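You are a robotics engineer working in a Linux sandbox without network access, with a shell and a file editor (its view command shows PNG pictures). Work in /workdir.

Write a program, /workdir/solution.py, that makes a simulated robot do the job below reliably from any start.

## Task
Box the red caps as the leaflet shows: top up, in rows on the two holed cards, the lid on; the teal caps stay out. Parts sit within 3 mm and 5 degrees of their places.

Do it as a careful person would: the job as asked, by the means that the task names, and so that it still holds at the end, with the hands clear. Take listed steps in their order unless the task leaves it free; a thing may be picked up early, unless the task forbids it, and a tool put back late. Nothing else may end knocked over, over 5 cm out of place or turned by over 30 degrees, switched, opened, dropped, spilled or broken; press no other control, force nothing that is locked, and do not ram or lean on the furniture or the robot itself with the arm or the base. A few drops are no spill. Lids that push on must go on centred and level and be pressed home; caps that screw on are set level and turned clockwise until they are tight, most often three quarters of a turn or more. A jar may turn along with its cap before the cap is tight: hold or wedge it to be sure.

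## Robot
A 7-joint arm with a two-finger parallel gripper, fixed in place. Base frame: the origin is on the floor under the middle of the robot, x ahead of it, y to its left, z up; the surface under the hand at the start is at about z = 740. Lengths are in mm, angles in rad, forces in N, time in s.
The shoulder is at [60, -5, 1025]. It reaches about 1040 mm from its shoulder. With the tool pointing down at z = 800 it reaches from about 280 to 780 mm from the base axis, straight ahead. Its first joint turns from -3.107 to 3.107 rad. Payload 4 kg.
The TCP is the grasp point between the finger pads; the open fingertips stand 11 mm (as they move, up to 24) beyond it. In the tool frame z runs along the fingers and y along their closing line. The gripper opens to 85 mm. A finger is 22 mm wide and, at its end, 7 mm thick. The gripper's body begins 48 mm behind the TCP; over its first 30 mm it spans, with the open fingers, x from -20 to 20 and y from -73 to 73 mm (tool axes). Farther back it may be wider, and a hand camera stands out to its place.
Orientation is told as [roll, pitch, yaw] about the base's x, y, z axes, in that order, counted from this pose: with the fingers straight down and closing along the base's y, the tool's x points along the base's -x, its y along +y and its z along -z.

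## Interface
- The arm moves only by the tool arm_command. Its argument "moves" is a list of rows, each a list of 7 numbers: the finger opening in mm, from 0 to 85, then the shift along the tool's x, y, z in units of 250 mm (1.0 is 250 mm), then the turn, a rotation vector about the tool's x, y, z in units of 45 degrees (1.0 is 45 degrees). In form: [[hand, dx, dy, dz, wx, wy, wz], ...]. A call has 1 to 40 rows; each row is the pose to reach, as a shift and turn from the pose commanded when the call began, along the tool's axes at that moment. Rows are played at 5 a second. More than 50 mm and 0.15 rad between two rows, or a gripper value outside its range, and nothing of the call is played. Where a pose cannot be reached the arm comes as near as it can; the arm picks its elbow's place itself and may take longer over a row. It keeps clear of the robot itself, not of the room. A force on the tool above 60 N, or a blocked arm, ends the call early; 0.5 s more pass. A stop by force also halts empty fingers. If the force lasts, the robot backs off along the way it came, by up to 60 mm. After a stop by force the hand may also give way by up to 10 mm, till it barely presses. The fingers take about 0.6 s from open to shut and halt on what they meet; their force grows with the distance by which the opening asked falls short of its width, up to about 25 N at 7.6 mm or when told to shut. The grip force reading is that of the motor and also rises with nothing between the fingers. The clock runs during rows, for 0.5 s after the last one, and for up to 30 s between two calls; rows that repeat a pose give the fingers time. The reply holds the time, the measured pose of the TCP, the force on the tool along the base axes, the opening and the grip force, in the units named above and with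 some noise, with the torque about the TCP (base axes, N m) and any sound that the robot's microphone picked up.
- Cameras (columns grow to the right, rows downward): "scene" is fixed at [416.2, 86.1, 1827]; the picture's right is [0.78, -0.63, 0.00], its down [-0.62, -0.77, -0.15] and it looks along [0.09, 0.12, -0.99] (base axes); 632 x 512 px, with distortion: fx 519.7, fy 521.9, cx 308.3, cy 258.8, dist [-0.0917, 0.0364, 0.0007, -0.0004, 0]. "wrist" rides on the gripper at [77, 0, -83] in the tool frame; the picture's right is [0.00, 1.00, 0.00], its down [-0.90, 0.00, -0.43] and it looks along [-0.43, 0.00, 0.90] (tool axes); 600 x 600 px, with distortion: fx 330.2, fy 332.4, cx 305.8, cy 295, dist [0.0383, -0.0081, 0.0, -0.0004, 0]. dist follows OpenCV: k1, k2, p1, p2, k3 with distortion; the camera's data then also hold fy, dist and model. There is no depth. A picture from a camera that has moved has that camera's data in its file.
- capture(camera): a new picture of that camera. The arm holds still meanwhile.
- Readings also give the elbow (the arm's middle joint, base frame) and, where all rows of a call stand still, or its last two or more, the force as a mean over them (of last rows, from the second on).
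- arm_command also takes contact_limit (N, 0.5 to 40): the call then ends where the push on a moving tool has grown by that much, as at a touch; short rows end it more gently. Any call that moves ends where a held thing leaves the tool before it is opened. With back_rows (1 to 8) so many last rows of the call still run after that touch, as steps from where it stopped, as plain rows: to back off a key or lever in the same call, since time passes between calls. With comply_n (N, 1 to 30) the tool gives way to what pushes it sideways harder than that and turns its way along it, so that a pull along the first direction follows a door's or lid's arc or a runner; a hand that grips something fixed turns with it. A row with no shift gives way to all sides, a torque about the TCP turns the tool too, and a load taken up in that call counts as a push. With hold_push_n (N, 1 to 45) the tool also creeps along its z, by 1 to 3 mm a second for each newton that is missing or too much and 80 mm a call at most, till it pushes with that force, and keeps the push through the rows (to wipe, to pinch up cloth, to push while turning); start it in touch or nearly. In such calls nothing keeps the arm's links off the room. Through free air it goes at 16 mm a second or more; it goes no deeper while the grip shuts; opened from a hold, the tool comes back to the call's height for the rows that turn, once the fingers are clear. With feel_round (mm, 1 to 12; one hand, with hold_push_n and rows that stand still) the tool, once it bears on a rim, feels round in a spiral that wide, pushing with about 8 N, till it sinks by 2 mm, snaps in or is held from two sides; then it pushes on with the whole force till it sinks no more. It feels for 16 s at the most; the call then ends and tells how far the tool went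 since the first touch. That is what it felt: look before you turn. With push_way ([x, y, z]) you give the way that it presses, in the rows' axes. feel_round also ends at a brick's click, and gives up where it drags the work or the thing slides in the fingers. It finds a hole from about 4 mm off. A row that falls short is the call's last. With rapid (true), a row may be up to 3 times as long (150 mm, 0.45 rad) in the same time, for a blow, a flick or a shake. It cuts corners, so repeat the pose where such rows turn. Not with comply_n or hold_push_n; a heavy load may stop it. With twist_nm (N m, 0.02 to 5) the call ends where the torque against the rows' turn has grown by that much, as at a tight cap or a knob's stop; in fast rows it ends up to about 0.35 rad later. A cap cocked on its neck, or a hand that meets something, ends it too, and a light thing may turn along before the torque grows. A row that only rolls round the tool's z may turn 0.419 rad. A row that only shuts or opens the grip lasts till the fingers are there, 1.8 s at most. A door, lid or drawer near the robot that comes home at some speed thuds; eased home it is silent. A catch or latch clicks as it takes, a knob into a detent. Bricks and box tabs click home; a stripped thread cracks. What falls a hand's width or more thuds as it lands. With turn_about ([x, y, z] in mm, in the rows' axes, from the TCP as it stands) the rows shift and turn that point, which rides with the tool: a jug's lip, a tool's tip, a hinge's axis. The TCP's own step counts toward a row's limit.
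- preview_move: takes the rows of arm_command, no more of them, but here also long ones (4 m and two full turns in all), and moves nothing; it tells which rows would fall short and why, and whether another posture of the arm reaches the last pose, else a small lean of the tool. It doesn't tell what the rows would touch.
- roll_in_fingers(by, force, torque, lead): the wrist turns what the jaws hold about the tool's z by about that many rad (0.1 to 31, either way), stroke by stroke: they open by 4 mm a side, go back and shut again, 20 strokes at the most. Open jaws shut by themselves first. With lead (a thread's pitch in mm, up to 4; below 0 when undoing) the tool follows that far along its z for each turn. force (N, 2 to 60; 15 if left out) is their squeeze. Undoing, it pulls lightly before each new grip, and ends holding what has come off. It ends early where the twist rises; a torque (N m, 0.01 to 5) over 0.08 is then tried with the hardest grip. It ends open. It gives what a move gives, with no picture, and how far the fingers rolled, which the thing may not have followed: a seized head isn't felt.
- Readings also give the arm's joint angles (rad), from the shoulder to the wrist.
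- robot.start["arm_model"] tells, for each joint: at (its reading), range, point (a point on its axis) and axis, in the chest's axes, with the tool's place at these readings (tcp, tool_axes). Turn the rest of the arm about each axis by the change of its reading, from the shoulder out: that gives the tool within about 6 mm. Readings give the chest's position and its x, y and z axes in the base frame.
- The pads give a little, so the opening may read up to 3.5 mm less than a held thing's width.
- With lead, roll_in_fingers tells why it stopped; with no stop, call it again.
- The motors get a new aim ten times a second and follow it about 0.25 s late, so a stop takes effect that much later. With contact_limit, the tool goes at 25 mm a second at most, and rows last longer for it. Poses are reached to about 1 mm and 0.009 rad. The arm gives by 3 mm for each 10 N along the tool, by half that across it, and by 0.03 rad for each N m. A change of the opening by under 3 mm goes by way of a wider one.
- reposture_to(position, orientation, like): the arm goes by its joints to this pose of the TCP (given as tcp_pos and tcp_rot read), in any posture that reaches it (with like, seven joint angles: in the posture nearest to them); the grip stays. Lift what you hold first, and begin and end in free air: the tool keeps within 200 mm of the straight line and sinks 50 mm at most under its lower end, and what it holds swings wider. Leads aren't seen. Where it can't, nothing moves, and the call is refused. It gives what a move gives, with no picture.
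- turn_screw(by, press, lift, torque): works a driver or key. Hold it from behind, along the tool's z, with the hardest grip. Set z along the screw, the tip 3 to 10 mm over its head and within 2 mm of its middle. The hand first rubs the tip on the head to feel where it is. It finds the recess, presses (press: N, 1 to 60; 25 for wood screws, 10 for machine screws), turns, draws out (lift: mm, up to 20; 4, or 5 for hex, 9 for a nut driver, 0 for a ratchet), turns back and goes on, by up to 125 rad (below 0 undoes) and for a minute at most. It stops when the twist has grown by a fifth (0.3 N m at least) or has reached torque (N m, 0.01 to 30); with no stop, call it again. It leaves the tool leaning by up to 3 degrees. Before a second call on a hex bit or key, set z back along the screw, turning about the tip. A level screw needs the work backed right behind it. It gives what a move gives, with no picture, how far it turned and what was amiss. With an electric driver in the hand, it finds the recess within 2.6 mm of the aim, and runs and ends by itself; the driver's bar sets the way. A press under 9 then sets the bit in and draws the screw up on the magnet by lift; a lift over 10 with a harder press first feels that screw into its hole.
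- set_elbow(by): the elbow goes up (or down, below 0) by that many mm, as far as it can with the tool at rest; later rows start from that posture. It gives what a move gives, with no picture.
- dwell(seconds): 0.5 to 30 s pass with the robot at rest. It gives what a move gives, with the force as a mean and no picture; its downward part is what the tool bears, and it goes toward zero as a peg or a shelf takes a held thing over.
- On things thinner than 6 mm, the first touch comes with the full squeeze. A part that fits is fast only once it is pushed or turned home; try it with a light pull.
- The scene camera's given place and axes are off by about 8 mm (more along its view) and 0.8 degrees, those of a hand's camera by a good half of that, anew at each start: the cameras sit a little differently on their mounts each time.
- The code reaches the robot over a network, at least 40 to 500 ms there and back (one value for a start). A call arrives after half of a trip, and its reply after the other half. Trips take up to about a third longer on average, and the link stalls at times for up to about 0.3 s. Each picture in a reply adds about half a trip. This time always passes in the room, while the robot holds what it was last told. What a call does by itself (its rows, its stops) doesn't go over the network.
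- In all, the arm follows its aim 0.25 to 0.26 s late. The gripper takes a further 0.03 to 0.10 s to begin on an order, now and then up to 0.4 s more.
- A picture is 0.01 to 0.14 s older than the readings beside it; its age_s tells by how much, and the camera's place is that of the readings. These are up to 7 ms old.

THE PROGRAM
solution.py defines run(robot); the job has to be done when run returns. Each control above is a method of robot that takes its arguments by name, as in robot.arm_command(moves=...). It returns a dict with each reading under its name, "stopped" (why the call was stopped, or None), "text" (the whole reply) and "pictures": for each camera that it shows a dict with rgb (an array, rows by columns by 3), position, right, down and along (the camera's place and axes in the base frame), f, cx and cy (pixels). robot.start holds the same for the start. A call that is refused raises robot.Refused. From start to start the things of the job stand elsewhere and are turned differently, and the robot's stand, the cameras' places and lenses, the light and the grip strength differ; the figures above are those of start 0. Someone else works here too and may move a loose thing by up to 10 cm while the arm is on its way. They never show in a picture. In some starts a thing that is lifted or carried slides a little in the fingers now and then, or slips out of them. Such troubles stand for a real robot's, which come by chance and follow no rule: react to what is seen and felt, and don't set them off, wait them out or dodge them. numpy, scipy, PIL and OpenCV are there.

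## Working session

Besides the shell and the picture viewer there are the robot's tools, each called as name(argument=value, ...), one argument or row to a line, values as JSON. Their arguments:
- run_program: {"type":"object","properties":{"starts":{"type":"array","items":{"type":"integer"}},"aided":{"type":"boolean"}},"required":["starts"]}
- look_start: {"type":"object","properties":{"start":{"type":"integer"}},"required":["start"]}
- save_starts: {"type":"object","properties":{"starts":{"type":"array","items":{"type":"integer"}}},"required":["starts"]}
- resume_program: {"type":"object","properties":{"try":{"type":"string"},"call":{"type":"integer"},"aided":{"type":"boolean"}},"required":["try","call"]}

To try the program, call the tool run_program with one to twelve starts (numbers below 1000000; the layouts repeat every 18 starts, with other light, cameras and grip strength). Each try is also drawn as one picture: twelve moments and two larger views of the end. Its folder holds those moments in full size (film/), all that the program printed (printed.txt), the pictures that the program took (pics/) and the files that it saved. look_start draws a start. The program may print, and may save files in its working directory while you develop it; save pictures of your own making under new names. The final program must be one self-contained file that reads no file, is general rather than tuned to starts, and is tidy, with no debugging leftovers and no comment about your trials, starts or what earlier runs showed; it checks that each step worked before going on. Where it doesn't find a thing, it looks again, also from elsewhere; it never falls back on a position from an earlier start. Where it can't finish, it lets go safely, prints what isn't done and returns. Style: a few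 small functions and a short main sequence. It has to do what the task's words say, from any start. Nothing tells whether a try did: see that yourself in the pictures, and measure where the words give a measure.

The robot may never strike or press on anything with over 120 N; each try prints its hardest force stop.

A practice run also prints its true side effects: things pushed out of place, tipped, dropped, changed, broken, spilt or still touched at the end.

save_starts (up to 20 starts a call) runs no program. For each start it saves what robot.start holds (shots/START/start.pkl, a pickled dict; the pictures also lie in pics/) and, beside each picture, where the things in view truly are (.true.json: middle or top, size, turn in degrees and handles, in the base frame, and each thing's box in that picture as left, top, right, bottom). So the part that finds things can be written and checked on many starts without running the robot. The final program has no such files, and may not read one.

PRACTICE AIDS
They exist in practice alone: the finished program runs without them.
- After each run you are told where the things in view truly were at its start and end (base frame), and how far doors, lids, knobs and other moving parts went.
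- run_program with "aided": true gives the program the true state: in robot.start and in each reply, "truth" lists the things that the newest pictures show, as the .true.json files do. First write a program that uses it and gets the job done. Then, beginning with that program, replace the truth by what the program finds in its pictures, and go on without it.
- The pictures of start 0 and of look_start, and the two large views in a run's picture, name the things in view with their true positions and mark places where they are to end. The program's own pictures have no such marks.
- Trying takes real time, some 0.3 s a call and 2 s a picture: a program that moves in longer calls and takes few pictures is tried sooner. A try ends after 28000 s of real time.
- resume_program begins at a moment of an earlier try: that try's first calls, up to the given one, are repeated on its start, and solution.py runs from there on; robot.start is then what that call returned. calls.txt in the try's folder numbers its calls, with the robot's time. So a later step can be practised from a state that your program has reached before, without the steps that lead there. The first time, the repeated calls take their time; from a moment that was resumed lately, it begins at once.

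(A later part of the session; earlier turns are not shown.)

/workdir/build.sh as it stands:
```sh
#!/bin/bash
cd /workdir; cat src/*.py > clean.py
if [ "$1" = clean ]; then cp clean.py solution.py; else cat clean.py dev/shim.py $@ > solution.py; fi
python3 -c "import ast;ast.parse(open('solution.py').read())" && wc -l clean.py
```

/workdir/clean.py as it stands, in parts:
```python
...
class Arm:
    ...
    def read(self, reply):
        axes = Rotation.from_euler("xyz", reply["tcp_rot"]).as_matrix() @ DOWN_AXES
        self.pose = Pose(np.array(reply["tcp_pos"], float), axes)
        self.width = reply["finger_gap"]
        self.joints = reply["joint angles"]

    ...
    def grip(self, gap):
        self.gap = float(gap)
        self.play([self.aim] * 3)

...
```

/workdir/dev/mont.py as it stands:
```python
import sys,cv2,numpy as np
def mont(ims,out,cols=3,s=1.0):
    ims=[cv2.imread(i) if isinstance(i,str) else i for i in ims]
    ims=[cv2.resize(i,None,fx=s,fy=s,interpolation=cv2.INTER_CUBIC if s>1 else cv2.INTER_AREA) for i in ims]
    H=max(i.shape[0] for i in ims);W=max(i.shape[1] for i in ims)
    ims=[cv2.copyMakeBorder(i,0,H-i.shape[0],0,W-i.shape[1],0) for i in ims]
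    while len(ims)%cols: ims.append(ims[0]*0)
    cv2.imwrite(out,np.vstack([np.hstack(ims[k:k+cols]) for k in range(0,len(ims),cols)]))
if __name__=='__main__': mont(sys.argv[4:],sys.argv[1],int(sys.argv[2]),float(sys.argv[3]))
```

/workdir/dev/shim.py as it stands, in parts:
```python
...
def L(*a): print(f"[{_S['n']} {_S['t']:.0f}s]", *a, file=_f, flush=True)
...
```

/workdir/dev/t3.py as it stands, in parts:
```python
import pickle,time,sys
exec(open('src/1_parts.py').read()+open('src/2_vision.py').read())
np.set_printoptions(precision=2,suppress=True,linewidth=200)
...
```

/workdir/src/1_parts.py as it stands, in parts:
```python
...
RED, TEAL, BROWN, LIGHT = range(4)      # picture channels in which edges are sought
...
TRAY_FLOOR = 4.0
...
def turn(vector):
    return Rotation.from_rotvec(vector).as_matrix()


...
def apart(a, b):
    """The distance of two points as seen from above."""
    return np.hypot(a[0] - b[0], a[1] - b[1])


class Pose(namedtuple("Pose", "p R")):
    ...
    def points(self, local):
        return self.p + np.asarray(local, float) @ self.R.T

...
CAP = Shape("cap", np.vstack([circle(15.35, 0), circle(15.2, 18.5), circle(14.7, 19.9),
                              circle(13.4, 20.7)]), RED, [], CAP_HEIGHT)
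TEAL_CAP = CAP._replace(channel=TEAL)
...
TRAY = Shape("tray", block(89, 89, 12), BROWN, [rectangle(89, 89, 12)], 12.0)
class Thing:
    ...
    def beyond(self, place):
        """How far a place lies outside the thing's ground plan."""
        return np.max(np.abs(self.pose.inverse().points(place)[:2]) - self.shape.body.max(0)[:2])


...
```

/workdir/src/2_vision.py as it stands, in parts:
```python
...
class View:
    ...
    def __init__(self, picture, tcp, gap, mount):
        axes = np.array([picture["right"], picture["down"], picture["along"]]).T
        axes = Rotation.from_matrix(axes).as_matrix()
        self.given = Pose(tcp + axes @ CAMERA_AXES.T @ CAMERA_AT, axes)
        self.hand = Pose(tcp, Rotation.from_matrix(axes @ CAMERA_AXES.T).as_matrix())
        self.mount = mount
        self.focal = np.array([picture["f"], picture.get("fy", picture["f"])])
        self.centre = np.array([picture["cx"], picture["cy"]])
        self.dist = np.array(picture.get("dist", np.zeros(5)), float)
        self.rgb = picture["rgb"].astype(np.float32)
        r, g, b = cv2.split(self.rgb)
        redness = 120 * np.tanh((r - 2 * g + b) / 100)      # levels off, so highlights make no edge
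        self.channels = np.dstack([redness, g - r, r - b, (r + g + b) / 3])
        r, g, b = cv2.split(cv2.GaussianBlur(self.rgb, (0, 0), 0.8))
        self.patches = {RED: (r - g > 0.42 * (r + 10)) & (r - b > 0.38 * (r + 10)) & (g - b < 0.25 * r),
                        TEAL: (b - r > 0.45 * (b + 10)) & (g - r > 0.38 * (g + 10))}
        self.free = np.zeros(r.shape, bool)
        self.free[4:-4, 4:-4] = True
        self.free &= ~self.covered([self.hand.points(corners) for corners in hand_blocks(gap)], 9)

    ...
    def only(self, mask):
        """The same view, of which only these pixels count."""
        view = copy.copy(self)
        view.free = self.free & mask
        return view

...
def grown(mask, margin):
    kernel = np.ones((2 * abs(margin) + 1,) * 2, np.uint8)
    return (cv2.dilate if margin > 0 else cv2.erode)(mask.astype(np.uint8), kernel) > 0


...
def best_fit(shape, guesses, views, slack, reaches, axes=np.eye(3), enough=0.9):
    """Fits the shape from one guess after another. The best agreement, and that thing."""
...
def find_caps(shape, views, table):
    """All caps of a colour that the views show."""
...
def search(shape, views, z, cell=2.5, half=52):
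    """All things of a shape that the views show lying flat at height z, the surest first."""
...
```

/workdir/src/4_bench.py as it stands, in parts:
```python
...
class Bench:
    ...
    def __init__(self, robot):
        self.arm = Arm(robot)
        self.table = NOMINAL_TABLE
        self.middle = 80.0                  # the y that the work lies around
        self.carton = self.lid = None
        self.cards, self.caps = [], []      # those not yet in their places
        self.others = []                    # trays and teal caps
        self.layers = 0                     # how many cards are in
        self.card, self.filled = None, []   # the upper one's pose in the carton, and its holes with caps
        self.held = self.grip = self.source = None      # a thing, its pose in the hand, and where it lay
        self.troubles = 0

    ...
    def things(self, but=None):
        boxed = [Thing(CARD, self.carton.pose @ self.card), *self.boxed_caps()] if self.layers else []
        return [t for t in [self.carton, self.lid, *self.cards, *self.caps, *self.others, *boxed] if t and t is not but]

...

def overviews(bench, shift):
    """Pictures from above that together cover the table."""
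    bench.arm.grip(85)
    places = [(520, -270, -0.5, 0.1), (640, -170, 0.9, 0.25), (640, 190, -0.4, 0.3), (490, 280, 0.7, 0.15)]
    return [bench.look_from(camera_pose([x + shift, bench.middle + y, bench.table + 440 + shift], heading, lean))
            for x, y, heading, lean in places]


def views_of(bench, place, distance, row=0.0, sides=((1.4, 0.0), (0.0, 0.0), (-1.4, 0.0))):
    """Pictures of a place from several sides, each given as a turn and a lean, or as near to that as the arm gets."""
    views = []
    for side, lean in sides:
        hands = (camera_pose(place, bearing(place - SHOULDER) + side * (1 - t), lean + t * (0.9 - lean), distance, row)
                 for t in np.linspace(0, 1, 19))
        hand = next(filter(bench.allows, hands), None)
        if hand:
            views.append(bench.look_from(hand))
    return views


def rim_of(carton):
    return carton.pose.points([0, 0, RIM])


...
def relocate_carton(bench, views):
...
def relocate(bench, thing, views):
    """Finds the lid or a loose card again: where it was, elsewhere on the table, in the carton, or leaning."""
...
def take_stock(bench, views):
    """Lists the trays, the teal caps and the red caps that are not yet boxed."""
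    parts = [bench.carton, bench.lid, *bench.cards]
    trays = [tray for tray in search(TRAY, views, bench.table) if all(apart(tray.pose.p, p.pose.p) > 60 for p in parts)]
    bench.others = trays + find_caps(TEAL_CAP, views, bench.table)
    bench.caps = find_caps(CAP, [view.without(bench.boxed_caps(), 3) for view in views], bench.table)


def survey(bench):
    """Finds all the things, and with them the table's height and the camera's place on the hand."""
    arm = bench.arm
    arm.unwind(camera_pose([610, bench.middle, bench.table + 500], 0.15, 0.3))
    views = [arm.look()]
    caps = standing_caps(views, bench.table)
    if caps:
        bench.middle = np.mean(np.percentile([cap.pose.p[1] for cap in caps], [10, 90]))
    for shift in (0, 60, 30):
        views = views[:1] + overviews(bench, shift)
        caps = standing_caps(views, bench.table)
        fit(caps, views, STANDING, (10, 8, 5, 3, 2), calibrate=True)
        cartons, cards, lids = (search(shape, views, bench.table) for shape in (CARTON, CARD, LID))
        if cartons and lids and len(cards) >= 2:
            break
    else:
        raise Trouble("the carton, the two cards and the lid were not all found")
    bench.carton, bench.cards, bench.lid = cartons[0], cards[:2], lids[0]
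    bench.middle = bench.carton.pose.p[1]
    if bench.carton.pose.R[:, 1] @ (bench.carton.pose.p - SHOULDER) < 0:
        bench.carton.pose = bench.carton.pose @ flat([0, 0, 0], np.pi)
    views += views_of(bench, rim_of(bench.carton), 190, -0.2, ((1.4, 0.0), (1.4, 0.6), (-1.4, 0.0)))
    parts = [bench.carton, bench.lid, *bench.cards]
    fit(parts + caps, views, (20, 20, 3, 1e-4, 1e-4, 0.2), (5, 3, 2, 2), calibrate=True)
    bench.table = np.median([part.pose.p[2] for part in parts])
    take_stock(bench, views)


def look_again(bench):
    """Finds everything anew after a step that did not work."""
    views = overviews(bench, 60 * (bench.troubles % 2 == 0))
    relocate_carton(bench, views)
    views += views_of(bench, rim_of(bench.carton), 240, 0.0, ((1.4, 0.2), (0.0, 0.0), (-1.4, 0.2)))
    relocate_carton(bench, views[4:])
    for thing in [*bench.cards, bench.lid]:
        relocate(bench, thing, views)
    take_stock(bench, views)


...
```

```bash
cd /workdir && cat src/5_job.py; cat dev/shim.py; cat dev/load.py
```

```text
# ---------------------------------------------------------------- taking and putting down

def close_on(bench, thing, hand, way, widths):
    """Comes in against `way` to the grasp and shuts the fingers on the thing."""
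    arm = bench.arm
    if arm.move(hand.shifted(16 * way), step=10, contact_limit=4):
        arm.settle(hand.shifted(16 * way), within=1.0)
        arm.feel(way * (way @ (hand.p - arm.pose.p)))
        if way @ (arm.pose.p - hand.p) < 2:
            arm.grip(0)
            if widths[0] < arm.width < widths[1]:
                bench.held, bench.grip, bench.source = thing, arm.pose.inverse() @ thing.pose, thing.pose
                return
            arm.grip(min(max(arm.width + 8, widths[1] + 6), 85))
    arm.move(arm.aim.shifted(40 * way), step=15)
    raise Trouble(f"a {thing.shape.name} could not be picked up")


def let_go(bench, by):
    bench.check_grip()
    bench.held = None
    bench.arm.grip(bench.arm.width + by)


def free_spot_for_cap(bench):
    """The tool pose that sets the held cap, as upright as the hand can, on an open part of the table."""
    things, points = bench.things(but=bench.held), hand_points(CAP_GAP)
    x, y = np.meshgrid(np.arange(360, 660, 15), bench.middle + np.arange(-330, 331, 15))
    spots = [p for p in np.c_[x.ravel(), y.ravel(), np.full(x.size, bench.table)] if 330 < apart(p, SHOULDER) < 600]
    lean = np.clip(upright_lean(bench.grip.R[:, 2]), *LEANS)
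    for spot in sorted(spots, key=lambda p: 0.03 * apart(p, bench.arm.pose.p) - min([80] + [t.beyond(p) for t in things])):
        axes = hand_axes(bearing(spot - SHOULDER) + np.copysign(np.pi / 2, spot[1] - bench.middle), lean)
        body = bench.grip.points(CAP.body) @ axes.T
        hand = Pose(spot - [*body.mean(0)[:2], body[:, 2].min()], axes)
        if bench.allows(hand) and room_for(hand, points, things) >= 5:
            return hand
    raise Trouble("there is no free place on the table")


def put_down(bench):
    """Puts a held cap on a free spot, and a card or the lid back where it lay."""
    thing = bench.held
    hand = free_spot_for_cap(bench) if thing.shape is CAP else bench.source @ bench.grip.inverse()
    bench.travel(hand.shifted(20 * UP))
    bench.arm.feel(-26 * UP, force=3, step=3)
    let_go(bench, 9)
    if thing.shape is CAP and thing.pose.tilt() < 0.55:
        thing.pose = flat([*thing.middle()[:2], bench.table])


def take_by_fin(bench, thing):
    """Picks up a card or the lid."""
    bench.arm.grip(FIN_GAP)
    view = bench.look_from(fin_grasp(thing).shifted(55 * thing.pose.R[:, 2]))
    if not (measure(bench, thing, [view]) or measure(bench, thing, [view], FALLEN, least=0.6)):
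        raise Trouble(f"the {thing.shape.name} is not where it was")
    close_on(bench, thing, fin_grasp(thing), thing.pose.R[:, 2], (1, 7))


def row_heading(bench):
    return facing(bearing(bench.carton.pose.R[:, 0]), bench.carton.pose.p)


def best_cap_grasp(bench, cap):
    """The grasp with the most room for the hand and the least handling, and its cost."""
    points, others, best = hand_points(CAP_GAP), bench.things(but=cap), (np.inf, None)
    for cost, hand in cap_grasps(cap, row_heading(bench)):
        if cost < best[0] and bench.allows(hand):
            room = room_for(hand, points, others)
            best = min(best, (cost + 5 - room + 30 * (room < 1), hand), key=lambda grasp: grasp[0])
    return best


def astray(bench, cap):
    """Whether a cap does anything but stand top up on the table or a tray."""
    on_part = any(part.beyond(cap.middle()) < 0 for part in [bench.carton, bench.lid, *bench.cards])
    return on_part or cap.pose.tilt() > 0.2 or abs(cap.pose.p[2] - bench.table - TRAY_FLOOR / 2) > 7


def hover_over(bench, cap):
    """Goes to above the grasp on a cap. That grasp and a picture from there."""
    hand = best_cap_grasp(bench, cap)[1]
    if hand is None:
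        raise Trouble("a cap is out of reach")
    bench.arm.grip(CAP_GAP)
    return hand, bench.look_from(hand.shifted(50 * UP))


def stands_top_up(bench, cap, view):
    """Measures a cap that should stand on the table or a tray."""
    seen = Thing(CAP, flat(cap.pose.p))
    if not refit(seen, [view], STANDING, least=0.8) or hollow(seen, view):
        return False
    gap = min((bench.table + floor - seen.pose.p[2] for floor in (0, TRAY_FLOOR)), key=abs)
    if abs(gap) > 2.5:
        return False
    cap.pose = seen.pose.shifted(gap * UP)
    fit([cap], [view], LEVEL, (4, 2))
    return True


def take_cap(bench):
    """Picks up a cap from straight above. One that cannot be taken so is first stood on a free spot."""
    for _ in range(8):
        if not bench.caps:
            raise Trouble("no more red caps can be found")
        cap = min(bench.caps, key=lambda c: best_cap_grasp(bench, c)[0] - 100 * astray(bench, c)
                  + apart(c.pose.p, bench.carton.pose.p) / 300)
        for in_doubt in (astray(bench, cap), True):
            if in_doubt:
                examine(bench, cap)
            hand, view = hover_over(bench, cap)
            plain = not astray(bench, cap) and stands_top_up(bench, cap, view)
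            if plain or in_doubt:
                break
        close_on(bench, cap, cap_grasp(cap, hand.R), UP, (26, 33))
        if plain and abs(upright_lean(bench.grip.R[:, 2])) < 0.05:
            return
        put_down(bench)
    raise Trouble("no cap could be stood upright")


# ---------------------------------------------------------------- the job

def view_of_carton(bench, hand):
    """A picture with the carton measured in it."""
    view = bench.look_from(hand)
    if not measure(bench, bench.carton, [view], least=0.6):
        raise CartonGone("the carton is not where it was")
    return view


def view_from_above(bench):
    return view_of_carton(bench, camera_pose(rim_of(bench.carton), row_heading(bench), 0.0, 175, -0.2))


def measure_grip(bench, view):
    """Measures how the held thing sits in the fingers, in which it may have slid."""
    shape = bench.held.shape
    if shape is CAP:
        slides, slack, least = [(0, 0, 0)], (4, 1, 0.01, 1e-4, 1e-4, 1e-4), 0.68
    else:
        slides = [(x, z, pitch) for pitch in (0, -0.2, 0.2) for x in (0, -8, 8) for z in (0, 7)]
        slack, least, view = (10, 2, 10, 0.02, 0.2, 0.02), 0.6, view.only(~grown(view.patches[RED], 4))
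    guesses = [view.hand @ Pose(np.array([x, 0, z]), turn([0, pitch, 0])) @ bench.grip for x, z, pitch in slides]
    score, seen = best_fit(shape, guesses, [view], slack, (16, 8, 4, 2, 2), view.hand.R, enough=0.8)
    if score < least:
        raise Trouble(f"a {shape.name} does not sit right in the fingers")
    bench.grip = view.hand.inverse() @ seen.pose


def set_down(bench, hand):
    """Lowers the held thing to the hand's goal, taking aim at the carton's rim and just over the goal.

    True if it touched down at the goal's height.
    """
    arm, rim = bench.arm, bench.table + RIM - (hand @ bench.grip).p[2]
    arm.move(hand.shifted((rim + 15) * UP))
    for height in (rim + 2.5, 6):
        free = arm.feel((hand.p[2] + height - arm.pose.p[2]) * UP, step=8)
        bench.check_grip()
        if not free:
            return False
        arm.settle(hand.shifted(height * UP), within=0.6)
    arm.feel((hand.p[2] - 4 - arm.pose.p[2]) * UP, force=3, step=2)
    bench.check_grip()
    if not -2.5 < arm.pose.p[2] - hand.p[2] < 1.6:
        return False
    if apart(arm.pose.p, hand.p) > 0.9:
        arm.settle(Pose(np.r_[hand.p[:2], arm.pose.p[2] + 0.6], hand.R), within=0.7)
    return True


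def bring_to_carton(bench, height):
    """Sets the held card or lid down in the middle of the carton, either way round, its underside at this height."""
    def goal():
        place = np.r_[bench.carton.pose.p[:2], bench.table + height]
        hands = [Pose(place, bench.carton.pose.R @ turn(yaw * UP)) @ bench.grip.inverse() for yaw in (0, np.pi)]
        return min(hands, key=lambda hand: abs(wrap(heading_of(hand.R) - bearing(place - SHOULDER))))

    for _ in range(3):
        hand = goal()
        back = turn(heading_of(hand.R) * UP)[:, 0] * (48 + 35 * hand.R[2, 0])
        measure_grip(bench, view_of_carton(bench, hand.shifted((RIM + 15 - height) * UP - back)))
        if set_down(bench, goal()):
            return
    raise Trouble(f"the {bench.held.shape.name} does not go into its place")


def misplaced(bench, thing, height):
    """How far the corners of a card or the lid are from their places on the carton."""
    corners = rectangle(60, 40, 0)
    pose = bench.carton.pose.inverse() @ thing.pose
    return np.abs(pose.points(corners * np.sign(pose.R[0, 0])) - corners - height * UP).max()


def lay_card(bench):
    """Lays a card on the carton's floor or on the first layer of caps."""
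    if not bench.held:
        take_by_fin(bench, min(bench.cards, key=lambda card: apart(card.pose.p, bench.carton.pose.p)))
    card, height = bench.held, card_height(bench.layers)
    bring_to_carton(bench, height)
    let_go(bench, 10)
    seen = measure(bench, card, [view_from_above(bench)], (3, 3, 2, 0.02, 0.02, 0.03), (5, 3, 2))
    if not seen or misplaced(bench, card, height) > 1.6:
        raise Trouble("a card does not lie in its place")
    pose = bench.carton.pose.inverse() @ card.pose
    bench.card, bench.filled = pose @ flat([0, 0, 0], np.pi * (pose.R[0, 0] < 0)), []
    bench.cards.remove(card)
    bench.layers += 1


def hole_view(bench, hole, heading):
    """A picture of a hole past the held cap, with the carton and the card measured in it."""
    ahead = turn(heading * UP)[:, 0]
    place = bench.carton.pose.points([*hole, RIM + 54])
    place -= ahead * max(ahead @ (place - bench.carton.pose.p) + 10, 0)
    view = view_of_carton(bench, Pose(place, hand_axes(heading)))
    card = Thing(CARD, bench.carton.pose @ bench.card)
    measure(bench, card, [view], (1, 1, 0.01, 1e-4, 1e-4, 0.005), (5, 3, 2), least=0.6)
    bench.card = bench.carton.pose.inverse() @ card.pose
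    return view


def seat_cap(bench, hole):
    """Stands a cap in a hole of the upper card."""
    if not bench.held:
        take_cap(bench)
    cap, heading = bench.held, row_heading(bench)
    for _ in range(3):
        measure_grip(bench, hole_view(bench, hole, heading))
        place = (bench.carton.pose @ bench.card).points([*hole, HOLE_FLOOR])
        place[2] = bench.table + card_height(bench.layers - 1) + HOLE_FLOOR
        if set_down(bench, Pose(place - hand_axes(heading) @ bench.grip.p, hand_axes(heading))):
            let_go(bench, 5.5)
            bench.caps.remove(cap)
            bench.filled.append(hole)
            return
    raise Trouble("a cap does not go into its hole")


def check_caps(bench):
    """Makes sure that the caps on the upper card stand in their places. Any other counts as loose again."""
    view, wrong = view_from_above(bench), []
    for hole, cap in zip(bench.filled, bench.boxed_caps()):
        top = Thing(CAP_TOP, cap.pose)
        seen = refit(top, [view], LEVEL, (6, 3, 2), least=0.45)
        if not seen or apart(bench.carton.pose.inverse().points(top.pose.p), hole) > 2.5:
            wrong.append(hole)
    if wrong:
        bench.filled = [hole for hole in bench.filled if hole not in wrong]
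        raise Trouble("a cap does not stand in its place")


def fill_card(bench):
    """Fills the far row, then the near one, each from the camera's end so that the next hole shows."""
    if bench.filled and not bench.held:
        check_caps(bench)
    forward = np.cos(row_heading(bench) - bearing(bench.carton.pose.R[:, 0])) > 0
    for hole in sorted(HOLES, key=lambda hole: (-hole[1], -hole[0] if forward else hole[0])):
        if hole not in bench.filled:
            seat_cap(bench, hole)
            check_caps(bench)


def close_lid(bench):
    """Puts the lid on and presses it home."""
    if not bench.held:
        take_by_fin(bench, bench.lid)
    bring_to_carton(bench, LID_HEIGHT)
    bench.arm.feel(-5 * UP, force=10, step=1)
    let_go(bench, 14)
    view = bench.look_from(camera_pose(rim_of(bench.carton), row_heading(bench), 0.0, 200, -0.2))
    seen = measure(bench, bench.lid, [view], (5, 5, 5, 0.05, 0.05, 0.05))
    if not seen or misplaced(bench, bench.lid, LID_HEIGHT) > 2.8:
        raise Trouble("the lid does not sit in its place")


def recover(bench, trouble):
    """Gets ready for another try. What the hand holds stays in it if only the carton has moved."""
    if bench.held and isinstance(trouble, CartonGone):
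        if relocate_carton(bench, views_of(bench, rim_of(bench.carton), 330, -0.55)):
            return
    if bench.held:
        put_down(bench)
    look_again(bench)


def persist(bench, step):
    """Does a step, and after each trouble looks again and takes it up anew."""
    trouble = None
    while bench.troubles <= MOST_TROUBLES:
        try:
            if trouble:
                recover(bench, trouble)
            return step(bench)
        except (Trouble, bench.arm.robot.Refused) as error:
            trouble = error
            bench.troubles += 1
            print(f"Trouble: {trouble}.")
    raise trouble


def give_up(bench):
    """Sets down whatever the hand holds and takes the hand away from the work."""
    arm = bench.arm
    with suppress(Trouble, arm.robot.Refused):
        if bench.held:
            put_down(bench)
    if bench.held:
        arm.feel((bench.table - arm.pose.p[2]) * UP, force=3)
        arm.grip(arm.width + 9)
    arm.move(arm.aim.lifted_to(bench.table + 180), step=25)


def run(robot):
    bench = Bench(robot)
    try:
        survey(bench)
        for _ in range(2):
            persist(bench, lay_card)
            persist(bench, fill_card)
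        persist(bench, close_lid)
        print("Done: both cards and all 16 red caps are in the carton, and the lid is on.")
    except (Trouble, robot.Refused) as trouble:
        give_up(bench)
        boxed = 8 * max(bench.layers - 1, 0) + len(bench.filled)
        print(f"Not done: {trouble}. {bench.layers} of 2 cards and {boxed} of 16 caps are in; the lid is not on.")


# ================= development logging =================
import pickle as _pk, time as _tm, traceback as _tb
np.set_printoptions(precision=1, suppress=True, linewidth=200)
_f = open('dbg.txt', 'w'); _caps = []; _S = {'n': 0, 't': 0, 'truth': None, 'b': None, 'ag': 0, 'hook': None}
def L(*a): print(f"[{_S['n']} {_S['t']:.0f}s]", *a, file=_f, flush=True)
def _ps(p): return f"{p.p} r{np.degrees(Rotation.from_matrix(p.R).as_euler('xyz'))}"
def _pt(t): return f"{t.shape.name} mid {t.middle()} tilt {np.degrees(t.pose.tilt()):.0f} axis {np.degrees(bearing(t.pose.R[:, 2])):.0f} yaw {np.degrees(bearing(t.pose.R[:, 0])):.0f}{_true(t)}"
class _R:
    def __init__(s, r): s.r = r; s.start = r.start; s.Refused = r.Refused
    def __getattr__(s, k):
        def f(**kw):
            if _S['hook'] and k == 'arm_command': kw = _S['hook'](kw)
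            o = getattr(s.r, k)(**kw); _S['n'] += 1; _S['t'] = o.get('time', _S['t'])
            if o.get('truth') and k == 'capture': _S['truth'] = o['truth']
            if o.get('stopped'): L('  STOP', o['stopped'][:70], o['tcp_pos'], 'F', o['force'], 'gap', o['finger_gap'])
            for key in o:
                if not key.startswith('stopped in row') and key not in ('stopped','text','time','tcp_pos','tcp_rot','force','mean force','torque','finger_gap','grip_force','joint angles','elbow',"joints allow a turn about the tool's z of",'chest position','chest axes','truth','pictures','taken','mean torque'): L('  KEY', key, str(o[key])[:200])
            if k == 'reposture_to': L('  REPOSTURE from', np.array(_S['b'].arm.joints))
            if k == 'capture':
                a = _S['b'].arm; pic = {q: w for q, w in o['pictures'][kw['camera']].items() if q != 'rgb'}
                _caps.append(dict(n=_S['n'], pic=pic, p=a.pose.p, gap=a.width, mount=a.mount.copy(), truth=o.get('truth')))
                L('  pic', len(_caps) - 1, a.pose.p, 'q', np.array(a.joints))
            return o
        return f
def _wrap(name, show):
    g = globals(); f = g[name]
    def w(*a, **k):
        try: r = f(*a, **k)
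        except Exception as e: L(name, 'raised', repr(e)); raise
        s = show(r, *a, **k)
        if s: L(name, s)
        return r
    g[name] = w
def _true(t):
    c = [x for x in (_S['truth'] or []) if t.shape.name in x['name']]
    if not c: return ''
    x = min(c, key=lambda x: np.linalg.norm(np.array(x['centre']) - t.middle()))
    return f" true {x['centre']} {x['yaw']} tilt {x['tilt']}" if apart(x['centre'], t.middle()) < 25 else ''
_bf = best_fit
def best_fit(*a, **k): r = _bf(*a, **k); _S['ag'] = r[0]; return r
_tops = []
_rf = refit
def refit(t, *a, **k):
    r = _rf(t, *a, **k)
    if t.shape is CAP_TOP:
        b = _S['b']; p = b.carton.pose.inverse().points(t.pose.p); h = min(HOLES, key=lambda h: apart(h, p))
        _tops.append(f"({p[0]-h[0]:.1f},{p[1]-h[1]:.1f};{_S['ag']:.2f})")
    else: L('refit', f"{t.shape.name} {r} ag {_S['ag']:.2f} {_ps(t.pose)}{_true(t)}")
    return r
_cc = check_caps
def check_caps(b):
    _tops.clear()
    try: _cc(b)
    finally: L('TOPS', b.layers, *_tops, 'card', b.card.p)
_wrap('survey', lambda r, b: f"mount {b.arm.mount[:3]} {b.arm.mount[3:]*1000} table {b.table:.1f} caps {len(b.caps)} others {len(b.others)}\n" + '\n'.join("    " + _pt(t) for t in b.things() if t.shape is not CAP or astray(b, t)))
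_wrap('look_again', lambda r, b: f"caps {len(b.caps)} + {len(b.filled)} others {len(b.others)}\n" + '\n'.join("    " + _pt(t) for t in [b.carton, b.lid, *b.cards, *[c for c in b.caps if astray(b, c)]]) + f"\n    true tilted {[(x['name'], x['centre'], x['tilt']) for x in _S['truth'] or [] if x['tilt'] > 2]}")
_wrap('examine', lambda r, b, c: _pt(c))
_wrap('search_fallen', lambda r, *a: f"{r[0]:.2f} {_pt(r[1]) if r[1] else ''}")
_wrap('relocate_carton', lambda r, b, v: f"{r} {_pt(b.carton)}")
_wrap('measure_grip', lambda r, b, v: f"{b.held.shape.name} ag {_S['ag']:.2f} {_ps(b.grip)}")
_wrap('set_down', lambda r, b, hand, *a: f"{r} err {b.arm.pose.p - hand.p} {b.held.shape.name}")
_wrap('close_on', lambda r, b, t, hand, *a: f"{t.shape.name} at {t.pose.p} err {b.arm.pose.p - hand.p} w {b.arm.width} head {np.degrees(heading_of(hand.R)):.0f} lean {np.degrees(np.arcsin(hand.R[2, 0])):.0f}")
_wrap('misplaced', lambda r, b, t, h: f"{r:.1f} {t.shape.name} {_ps(b.carton.pose.inverse() @ t.pose)}")
_wrap('put_down', lambda r, b: f"at {b.arm.pose.p} lean {np.degrees(np.arcsin(b.arm.pose.R[2, 0])):.0f}")
for _n in ('lay_card', 'fill_card', 'close_lid', 'recover'): _wrap(_n, lambda *a: 'done')
_settle = Arm.settle
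def _settle2(self, goal, within):
    log = []; mv = self.move
    def e(): return f"{self.pose.p - goal.p}{np.round(rotvec(self.pose.R @ goal.R.T) * 1000).astype(int)}"
    def m(*a, **k): r = mv(*a, **k); log.append(e()); return r
    log.append(e()); self.move = m
    try: return _settle(self, goal, within)
    finally: del self.move; L('  settle', within, len(log) - 1, log[0], '>', log[-1])
Arm.settle = _settle2
_B = Bench
class Bench(_B):
    def __init__(s, r): _S['b'] = s; super().__init__(r)
_run = run
def run(robot):
    t = _tm.time()
    try: _run(_R(robot))
    except Exception: L(_tb.format_exc()); raise
    finally: _pk.dump(_caps, open('caps.pkl', 'wb')); L('real', round(_tm.time() - t))
import pickle,glob,sys,json,os,time
sys.path.insert(0,'/workdir/dev')
from mont import mont
exec(''.join(open(f).read() for f in sorted(glob.glob('/workdir/src/*.py'))))
np.set_printoptions(precision=2,suppress=True,linewidth=200)
def rundir(r): return glob.glob(f"/workdir/runs/{int(r):03d}_*")[0] if isinstance(r,int) else f"/workdir/runs/{r[0]:03d}_start{r[1]}"
def pics(r):
    d=rundir(r);return [f for f in sorted(glob.glob(d+'/pics/*.png'),key=lambda f:int(os.path.basename(f).split('_')[0])) if not os.path.basename(f).startswith('000')]
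def view(r,i,mount=None):
    c=pickle.load(open(rundir(r)+'/caps.pkl','rb'));m=c[-1]['mount'].copy() if mount is None else mount;c=c[i]
    v=View(dict(c['pic'],rgb=cv2.imread(pics(r)[i])[...,::-1]),c['p'],c['gap'],m);v.truth=c['truth'];return v
def draw(v,things=(),s=1):
    im=cv2.resize(v.rgb[...,::-1].astype(np.uint8),None,fx=s,fy=s,interpolation=cv2.INTER_CUBIC)
    for t in things:
        e=match_edges(v,t,2)
        if len(e.points):
          for u,m,f in zip(v.project(e.points),e.misses,e.found): cv2.circle(im,(int((u[0]+.5)*s),int((u[1]+.5)*s)),1,(0,255,0) if f and abs(m)<1 else (255,0,255) if f else (255,255,0),-1)
    return im
def ps(t): return f"{t.middle()} tilt {np.degrees(t.pose.tilt()):.0f} yaw {np.degrees(bearing(t.pose.R[:,0])):.0f}"
```

```bash
cd /workdir && cp -r src old/src_009 && python3 - <<'EOF'
import re
def sub(f, a, b):
    s=open(f).read(); assert s.count(a)==1,(f,a,s.count(a)); open(f,'w').write(s.replace(a,b))
sub('src/2_vision.py','''        redness = 120 * np.tanh((r - 2 * g + b) / 100)      # levels off, so highlights make no edge
        self.channels = np.dstack([redness, g - r, r - b, (r + g + b) / 3])''','''        redness = 120 * np.tanh((r - 2 * g + b) / 100)      # levels off, so highlights make no edge
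        tealness = 120 * np.tanh((b + g - 2 * r) / 150)
        self.channels = np.dstack([redness, tealness, r - b, (r + g + b) / 3])''')
s=open('src/4_bench.py').read()
i=s.index('def overviews('); j=s.index('def views_of('); k=s.index('def rim_of(')
new='''def overviews(bench, count):
    """Pictures from above that together cover the table, from other sides at each count."""
    bench.arm.grip(85)
    side = (0.8, -0.3, 0.3, -0.8)[count % 4]
    places = [(440, -290, 1), (720, -290, -1), (720, 0, 1), (440, 0, -1), (440, 290, 1), (720, 290, -1)]
    return [view for x, y, sign in places
            for view in views_of(bench, np.array([x, bench.middle + y, bench.table]), 450, -0.3, ((sign * side, 0.1),))]


'''
s=s[:i]+s[j:k]+new+s[k:]
open('src/4_bench.py','w').write(s)
sub('src/4_bench.py','''    for shift in (0, 60, 30):
        views = views[:1] + overviews(bench, shift)''','''    for count in range(3):
        views = views[:1] + overviews(bench, count)''')
sub('src/4_bench.py','''    views = overviews(bench, 60 * (bench.troubles % 2 == 0))
    relocate_carton(bench, views)
    views += views_of(bench, rim_of(bench.carton), 240, 0.0, ((1.4, 0.2), (0.0, 0.0), (-1.4, 0.2)))
    relocate_carton(bench, views[4:])
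    for thing in [*bench.cards, bench.lid]:
        relocate(bench, thing, views)
    take_stock(bench, views)''','''    far = overviews(bench, bench.troubles)
    relocate_carton(bench, far)
    near = views_of(bench, rim_of(bench.carton), 240, 0.0, ((1.4, 0.2), (0.0, 0.0), (-1.4, 0.2)))
    relocate_carton(bench, near)
    for thing in [*bench.cards, bench.lid]:
        relocate(bench, thing, far + near)
    take_stock(bench, far + near)''')
sub('src/4_bench.py','''    trays = [tray for tray in search(TRAY, views, bench.table) if all(apart(tray.pose.p, p.pose.p) > 60 for p in parts)]
    bench.others = trays + find_caps(TEAL_CAP, views, bench.table)''','''    bench.trays = [tray for tray in search(TRAY, views, bench.table)
                   if all(tray.beyond(part.pose.p) > 0 or part.pose.p[2] > bench.table + 2.5 for part in parts)]
    bench.teal_caps = find_caps(TEAL_CAP, views, bench.table)''')
sub('src/4_bench.py','''        self.others = []                    # trays and teal caps''','''        self.trays, self.teal_caps = [], []''')
sub('src/4_bench.py','''        return [t for t in [self.carton, self.lid, *self.cards, *self.caps, *self.others, *boxed] if t and t is not but]''',
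'''        things = [self.carton, self.lid, *self.cards, *self.caps, *self.trays, *self.teal_caps, *boxed]
        return [thing for thing in things if thing and thing is not but]''')
sub('src/5_job.py','''    gap = min((bench.table + floor - seen.pose.p[2] for floor in (0, TRAY_FLOOR)), key=abs)
    if abs(gap) > 2.5:
        return False''','''    gap = bench.table + TRAY_FLOOR * any(tray.beyond(seen.pose.p) < 0 for tray in bench.trays) - seen.pose.p[2]
    if abs(gap) > 3.2:
        return False''')
sub('src/5_job.py','''    if shape is CAP:
        slides, slack, least = [(0, 0, 0)], (4, 1, 0.01, 1e-4, 1e-4, 1e-4), 0.68
    else:
        slides = [(x, z, pitch) for pitch in (0, -0.2, 0.2) for x in (0, -8, 8) for z in (0, 7)]
        slack, least, view = (10, 2, 10, 0.02, 0.2, 0.02), 0.6, view.only(~grown(view.patches[RED], 4))
    guesses = [view.hand @ Pose(np.array([x, 0, z]), turn([0, pitch, 0])) @ bench.grip for x, z, pitch in slides]
    score, seen = best_fit(shape, guesses, [view], slack, (16, 8, 4, 2, 2), view.hand.R, enough=0.8)
''','''    if shape is CAP:
        slides, slack, least = [(0, 0, 0)], (4, 1, 0.01, 1e-4, 1e-4, 1e-4), 0.68
    else:
        slides = [(x, z, pitch) for pitch in (0, -0.2, 0.2) for x in (0, -8, 8) for z in (0, 7)]
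        slack, least, view = (10, 2, 10, 0.02, 0.2, 0.02), 0.6, view.only(~grown(view.patches[RED], 4))
    guesses = [view.hand @ Pose(np.array([x, 0, z]), turn([0, pitch, 0])) @ bench.grip for x, z, pitch in slides]
    score, seen = best_fit(shape, guesses, [view], slack, (16, 8, 4, 2, 2), view.hand.R, enough=0.8)
    if shape is CAP and score < 0.9:
        sunk = best_fit(shape, guesses, [view], (4, 1, 4, 1e-4, 1e-4, 1e-4), (16, 8, 4, 2, 2), view.hand.R)
        score, seen = sunk if sunk[0] > score + 0.05 else (score, seen)
''')
sub('dev/shim.py','''caps {len(b.caps)} others {len(b.others)}\\n"''','''caps {len(b.caps)} trays {len(b.trays)} teal {len(b.teal_caps)}\\n"''')
sub('dev/shim.py','''others {len(b.others)}\\n"''','''trays {len(b.trays)} teal {len(b.teal_caps)}\\n"''')
EOF
./build.sh; ls dev runs; sed -n 1,60p runs/009_start12/dbg.txt | cut -c1-220
```

```text
1225 clean.py
dev:
base.py
capset.py
geo.py
geo2.py
load.py
mont.py
shim.py
stats.py
t1.py
t2.py
t3.py
vis0.py
x_flip.py

runs:
002_start0
003_start0
004_start0
005_start0
006_start0
006_start1
006_start2
006_start3
007_start10
007_start15
007_start4
007_start5
007_start6
007_start7
007_start8
007_start9
008_start0
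009_start10
009_start11
009_start12
009_start13
009_start14
009_start16
009_start17
009_start6
[1 7s]   REPOSTURE from [ 1.1  0.3 -0.   1.5  0.   1.4  2. ]
[3 7s]   pic 0 [ 562.    73.  1137.7] q [ 0.2  0.2  0.1  1.3 -0.   1.3  0. ]
[7 12s]   pic 1 [ 458.6  -71.7 1087.8] q [ 0.1  0.2  0.3  1.6 -0.   1.3 -0.3]
[10 16s]   pic 2 [ 606.4  -47.9 1080.2] q [-0.2  0.5  0.   1.1 -0.3  1.4  1.2]
[13 21s]   pic 3 [ 593.6  373.7 1077.5] q [ 0.8  0.8  0.4  0.6  0.   1.6 -1. ]
[16 25s]   pic 4 [ 440.6  403.7 1086.8] q [ 0.8  0.5  0.   1.1  0.   1.4 -0.1]
[19 56s]   pic 5 [582.8 153.8 894. ] q [ 0.2  0.7 -0.1  1.4  0.1  1.1  1.4]
[22 59s]   pic 6 [591.9 102.8 860.3] q [-0.4  0.9 -0.5  1.4 -0.3  1.1  1.9]
[26 67s]   pic 7 [561.2 210.1 895.2] q [ 0.8  0.8  0.8  1.4 -0.6  1.2 -1. ]
[26 67s] survey mount [ 1.5 -1.7  0.7] [-1.3  7.1  3.8] table 739.9 caps 16 others 4
    carton mid [577.  183.  766.6] tilt 0 axis 6 yaw -87 true [577.0, 183.0, 767.0] -88.0 tilt 0
    lid mid [737.1 171.  749.3] tilt 0 axis -124 yaw 91
    card mid [742.1 408.9 743.4] tilt 0 axis -80 yaw 89 true [742.0, 408.0, 752.0] -91.0 tilt 0
    card mid [753.9 -23.7 743.1] tilt 0 axis 154 yaw 91 true [754.0, -24.0, 752.0] -89.0 tilt 0
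    tray mid [575.  395.3 745.7] tilt 0 axis -95 yaw 90
    tray mid [574.9 -34.6 745.5] tilt 0 axis -99 yaw 90
    cap mid [574.4 343.7 753.9] tilt 0 axis -2 yaw 0
    cap mid [522.3 -35.5 753.8] tilt 0 axis 8 yaw -0
[30 93s]   pic 8 [753.1 -22.5 827.2] q [ 0.1  1.2  0.5  0.6 -0.4  1.4  0.2]
[30 93s] refit card True ag 0.97 [753.6 -23.9 740. ] r[-0.   0.  90.7] true [754.0, -24.0, 752.0] -89.0 tilt 0
[32 97s]   settle 1.0 1 [-0.3 -0.3 -1.1][4 0 1] > [-0.5 -0.4 -0.1][2 0 1]
[34 100s] close_on card at [753.6 -23.9 740. ] err [-0.5  1.4  0.2] w 4.2 head 1 lean 0
[37 105s]   pic 9 [527.7 182.3 843.7] q [ 0.7  0.7  0.5  1.6 -0.4  0.9  0. ]
[37 105s] refit carton True ag 1.00 [577.  182.7 739.6] r[ -0.   -0.  -87.5] true [577.0, 183.0, 767.0] -88.0 tilt 0
[37 105s] measure_grip card ag 0.86 [ 0.7  0.2 33.1] r[-179.9   -0.   -90. ]
[39 108s]   settle 0.6 0 [-0.2  0.5 -0.5][5 3 2] > [-0.2  0.5 -0.5][5 3 2]
[40 111s]   settle 0.6 0 [-0.2  0.2  0.6][5 3 2] > [-0.2  0.2  0.6][5 3 2]
[41 113s]   STOP stopped in row 6: the force on the tool changed by as much as was aske [576.9, 183.2, 777.3] F [-0.3, -1.1, -0.7] gap 4.2
[41 113s] set_down True err [0.6 0.4 0. ] card
[45 120s]   pic 10 [578.6 147.8 880.1] q [ 0.3  0.7  0.1  1.4 -0.   1.   1.4]
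[45 120s] refit carton True ag 1.00 [577.2 182.8 739.7] r[ -0.   -0.  -87.5] true [577.0, 183.0, 767.0] -88.0 tilt 0
[45 120s] refit card True ag 0.98 [577.6 183.1 744.3] r[-0.1 -0.3 92.6] true [577.0, 183.0, 756.0] -87.0 tilt 0
[45 120s] misplaced 0.7 card [-0.4  0.4  4.6] r[  -0.1   -0.3 -179.9]
[45 120s] lay_card done
[49 126s]   pic 11 [442.2 187.1 825.2] q [ 0.5  0.6  0.1  1.9 -0.   0.7  1.2]
[49 126s] refit cap True ag 1.00 [443.2 186.9 739.8] r[ 0. -0.  0.] true [443.0, 187.0, 750.0] 139.0 tilt 0
[51 130s]   settle 1.0 1 [-1.5  0.6 -0.2][-2 -2 -2] > [0.3 0.2 0.1][-2 -2 -2]
[53 133s] close_on cap at [443.2 186.9 739.9] err [ 0.1 -0.3 -0. ] w 30.1 head 93 lean 0
[56 137s]   pic 12 [602.8 175.3 847.2] q [ 0.4  0.8  0.1  1.3 -0.1  1.   1.4]
[56 137s] refit carton True ag 0.90 [577.  182.9 739.4] r[ -0.   -0.  -87.5] true [577.0, 183.0, 767.0] -88.0 tilt 0
[56 137s] refit card True ag 0.96 [577.4 183.3 744. ] r[  0.1   0.3 -87.4] true [577.0, 183.0, 756.0] -87.0 tilt 0
[56 137s] measure_grip cap ag 1.00 [ 0.1  0.1 35.5] r[-179.9   -0.1   92.4]
[59 141s]   settle 0.6 1 [-0.6 -0.6  0.4][-2 -2 -2] > [-0.2  0.2 -0.9][-2 -2 -2]
[61 145s]   settle 0.6 1 [-0.9 -0.2  0.4][-2  0 -2] > [-0.3  0.2 -0.3][-2 -1 -2]
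[62 147s]   STOP stopped in row 6: the force on the tool changed by as much as was aske [601.0, 240.2, 781.5] F [-1.5, -0.2, 0.9] gap 30.1
[62 147s] set_down True err [ 0.1  0.5 -0.6] cap
[66 151s]   pic 13 [576.8 150.5 880.6] q [ 0.3  0.7  0.   1.4 -0.   1.   1.4]
[66 151s] refit carton True ag 1.00 [577.9 183.6 739.7] r[ -0.   -0.  -87.9] true [578.0, 183.0, 767.0] -88.0 tilt 0
[66 151s] TOPS 1 (-0.7,-0.7;0.77) card [-0.4  0.5  4.6]
[70 157s]   pic 14 [577.2  17.7 829.3] q [ 0.1  0.7  0.   1.6 -0.   0.9  1.6]
[70 157s] refit cap True ag 1.00 [576.6  15.7 742.8] r[0. 0. 0.] true [576.0, 16.0, 754.0] 30.0 tilt 0
[71 159s]   settle 1.0 0 [-0.5  0.6 -0.7][ 0  2 -2] > [-0.5  0.6 -0.7][ 0  2 -2]
[73 162s] close_on cap at [576.7  16.3 743.9] err [-0.2  0.4  0.1] w 30.3 head 92 lean 0
[76 167s]   pic 15 [604.1 175.  847.2] q [ 0.3  0.8  0.1  1.3 -0.1  1.   1.3]
[76 167s] refit carton True ag 0.91 [578.  183.4 739.4] r[  0.   -0.  -87.9] true [578.0, 183.0, 767.0] -88.0 tilt 0
[76 167s] refit card True ag 0.95 [578.2 183.6 744.1] r[  0.1   0.3 -87.8] true [578.0, 183.0, 756.0] -88.0 tilt 0
[76 167s] measure_grip cap ag 1.00 [-0.6  0.1 35.6] r[-180.     0.1   92. ]
[78 169s]   settle 0.6 0 [ 0.4 -0.3 -0.6][ 2 -2 -2] > [ 0.4 -0.3 -0.6][ 2 -2 -2]
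[81 174s]   settle 0.6 2 [-0.4 -0.3  1.4][ 2 -2 -2] > [-0.5 -0.1 -0.5][-5  2 -2]
[82 176s]   STOP stopped in row 6: the force on the tool changed by as much as was aske [602.9, 205.8, 781.8] F [-0.4, -0.8, 0.5] gap 30.3
```

```bash
cd /workdir && cat dev/x_flip.py; ls runs/007_start6; grep -n -i -B6 -A6 "slip\|left the" runs/007_start6/dbg.txt | cut -c1-220 | head -60; cat runs/007_start6/printed.txt | head; nproc; free -g
```

```text
def _job(robot):
    bench = Bench(robot); arm = bench.arm
    survey(bench)
    cap = min(bench.caps, key=lambda c: apart(c.pose.p, [454, 145]))
    for step in range(2):
        axis = cap.pose.R[:, 2]
        H = bearing(cap.pose.p - SHOULDER) - np.pi / 2
        if step: H = bearing(-axis)
        axes = hand_axes(H, np.radians(-25))
        pad = cap.middle() + 5.5 * (UP if abs(axis[2]) > 0.7 else -axis)
        hand = Pose(pad - axes[:, 2] * (fingertip(30.5) - 4.5), axes)
        arm.grip(CAP_GAP)
        bench.look_from(hand.shifted(50 * UP))
        if not close_on(bench, cap, hand, (26, 33)): return
        spot = np.array([450, 70, bench.table + (15.25 if step == 0 else 10.5)])
        axes = hand_axes(bearing(spot - SHOULDER) - np.pi / 2, np.radians(62))
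        hand = Pose(spot - axes @ bench.grip.points([0, 0, 10.5]), axes)
        bench.look_from(hand.shifted(20 * UP))
        arm.lower(26, force=3, step=3)
        let_go(bench, 10)
        arm.rise(60)
        for h, lean, d in ((0, 0.2, 170), (1.5, 0, 170), (-1.5, 0, 170), (0, 0.2, 400)):
            axes = hand_axes(h, lean)
            v = bench.look_from(camera_pose(cap.middle() - d * (axes @ CAMERA_AXES @ unit(np.array([0, -0.2, 1]))), h, lean))
            refit(cap, v, (20, 20, 1, .1, .1, .1))
_run = _job
calls.txt
caps.pkl
dbg.txt
film
film.png
pics
printed.txt
solution.py
33-    cap [574.6 295.2 744. ] r[0. 0. 0.]
34-    cap [522.3 -85.3 744. ] r[0. 0. 0.]
35-[31 84s]   pic 8 [756.  -85.7 829.2] q [-0.   1.1  0.4  0.6 -0.4  1.4  0.3]
36-[31 84s] refit card True ag 0.99 [756.9 -85.  741.1] r[-0. -0. 92.] true [757.0, -85.0, 752.0] -88.0 tilt 0
37-[33 88s]   settle 1.0 [-0.6 -1.   0.3][-3 -2  0] > [-0.8 -0.5 -0.2][2 6 0]
38-[35 91s] close_on True card err [ 0.2 -0.6  0.7] w 4.2 head 2 lean 2
39:[36 95s]   STOP stopped in row 15: the held thing left the tool; the commanded pose is [522.3, 122.0, 869.1] F [-0.9, -0.2, -2.4] gap 0.0
40:[36 95s] lay_card raised Slipped()
41-[38 97s]   pic 9 [523.2 121.8 920.8] q [ 0.6  0.5  0.6  1.6 -0.3  1.  -0.1]
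42-[42 102s]   pic 10 [ 460.9 -118.6 1092.3] q [ 0.4  0.2  0.8  1.5 -0.2  1.4 -0. ]
43-[45 107s]   pic 11 [ 606.1  -91.9 1082.7] q [-0.1  0.5  0.5  1.1 -0.5  1.5  1.4]
44-[48 112s]   pic 12 [ 595.   331.2 1081.2] q [ 1.   0.7  0.8  0.8 -0.3  1.5 -0.8]
45-[51 117s]   pic 13 [ 440.1  358.4 1088.4] q [ 1.1  0.4  0.5  1.2 -0.2  1.4  0.1]
46-[51 117s] [('holed card', [633.0, 35.0, 786.0], 30)]
Not done: Slipped()
2
               total        used        free      shared  buff/cache   available
Mem:               3           0           3           0           0           3
Swap:              0           0           0
```

```bash
cd /workdir && cat > dev/x_drop.py <<'EOF'

# ---- practice only: let things fall on the way, to exercise the recovery
_SALT = 1
_D = {'picks': {'cap': 0, 'card': 0, 'lid': 0}, 'armed': False}
_co = close_on
def close_on(b, t, *a):
    _co(b, t, *a)
    if 'rng' not in _D:
        rng = _D['rng'] = np.random.default_rng([_SALT, int(abs(b.carton.pose.p[1]) * 7), int(b.carton.pose.p[0])])
        _D['due'] = {'cap': set(rng.choice(np.arange(1, 19), 3, replace=False)), 'card': {int(rng.integers(1, 3))}, 'lid': {1} if rng.random() < 0.6 else set()}
        L('FAULTS', _D['due'])
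    _D['picks'][t.shape.name] += 1
    _D['armed'] = _D['picks'][t.shape.name] in _D['due'][t.shape.name]
def _hook(kw):
    b = _S['b']
    if not (_D['armed'] and b.held and len(kw['moves']) > 6): return kw
    _D['armed'] = False
    rows = kw['moves']; k = int(_D['rng'].integers(2, len(rows)))
    rest = [list(r) for r in (rows[k:] + [rows[-1]] * 8)[:4]]
    wide = b.arm.width + 10
    new = rows[:k] + [[wide] + r[1:] for r in rest] + [[0] + rest[-1][1:]] * 4
    L('DROP', b.held.shape.name, 'row', k, 'of', len(rows), 'at', b.arm.aim.points(np.array(rest[0][1:4]) * 250))
    return dict(kw, moves=new)
_S['hook'] = _hook
EOF
./build.sh dev/x_drop.py
```

```text
1225 clean.py
```

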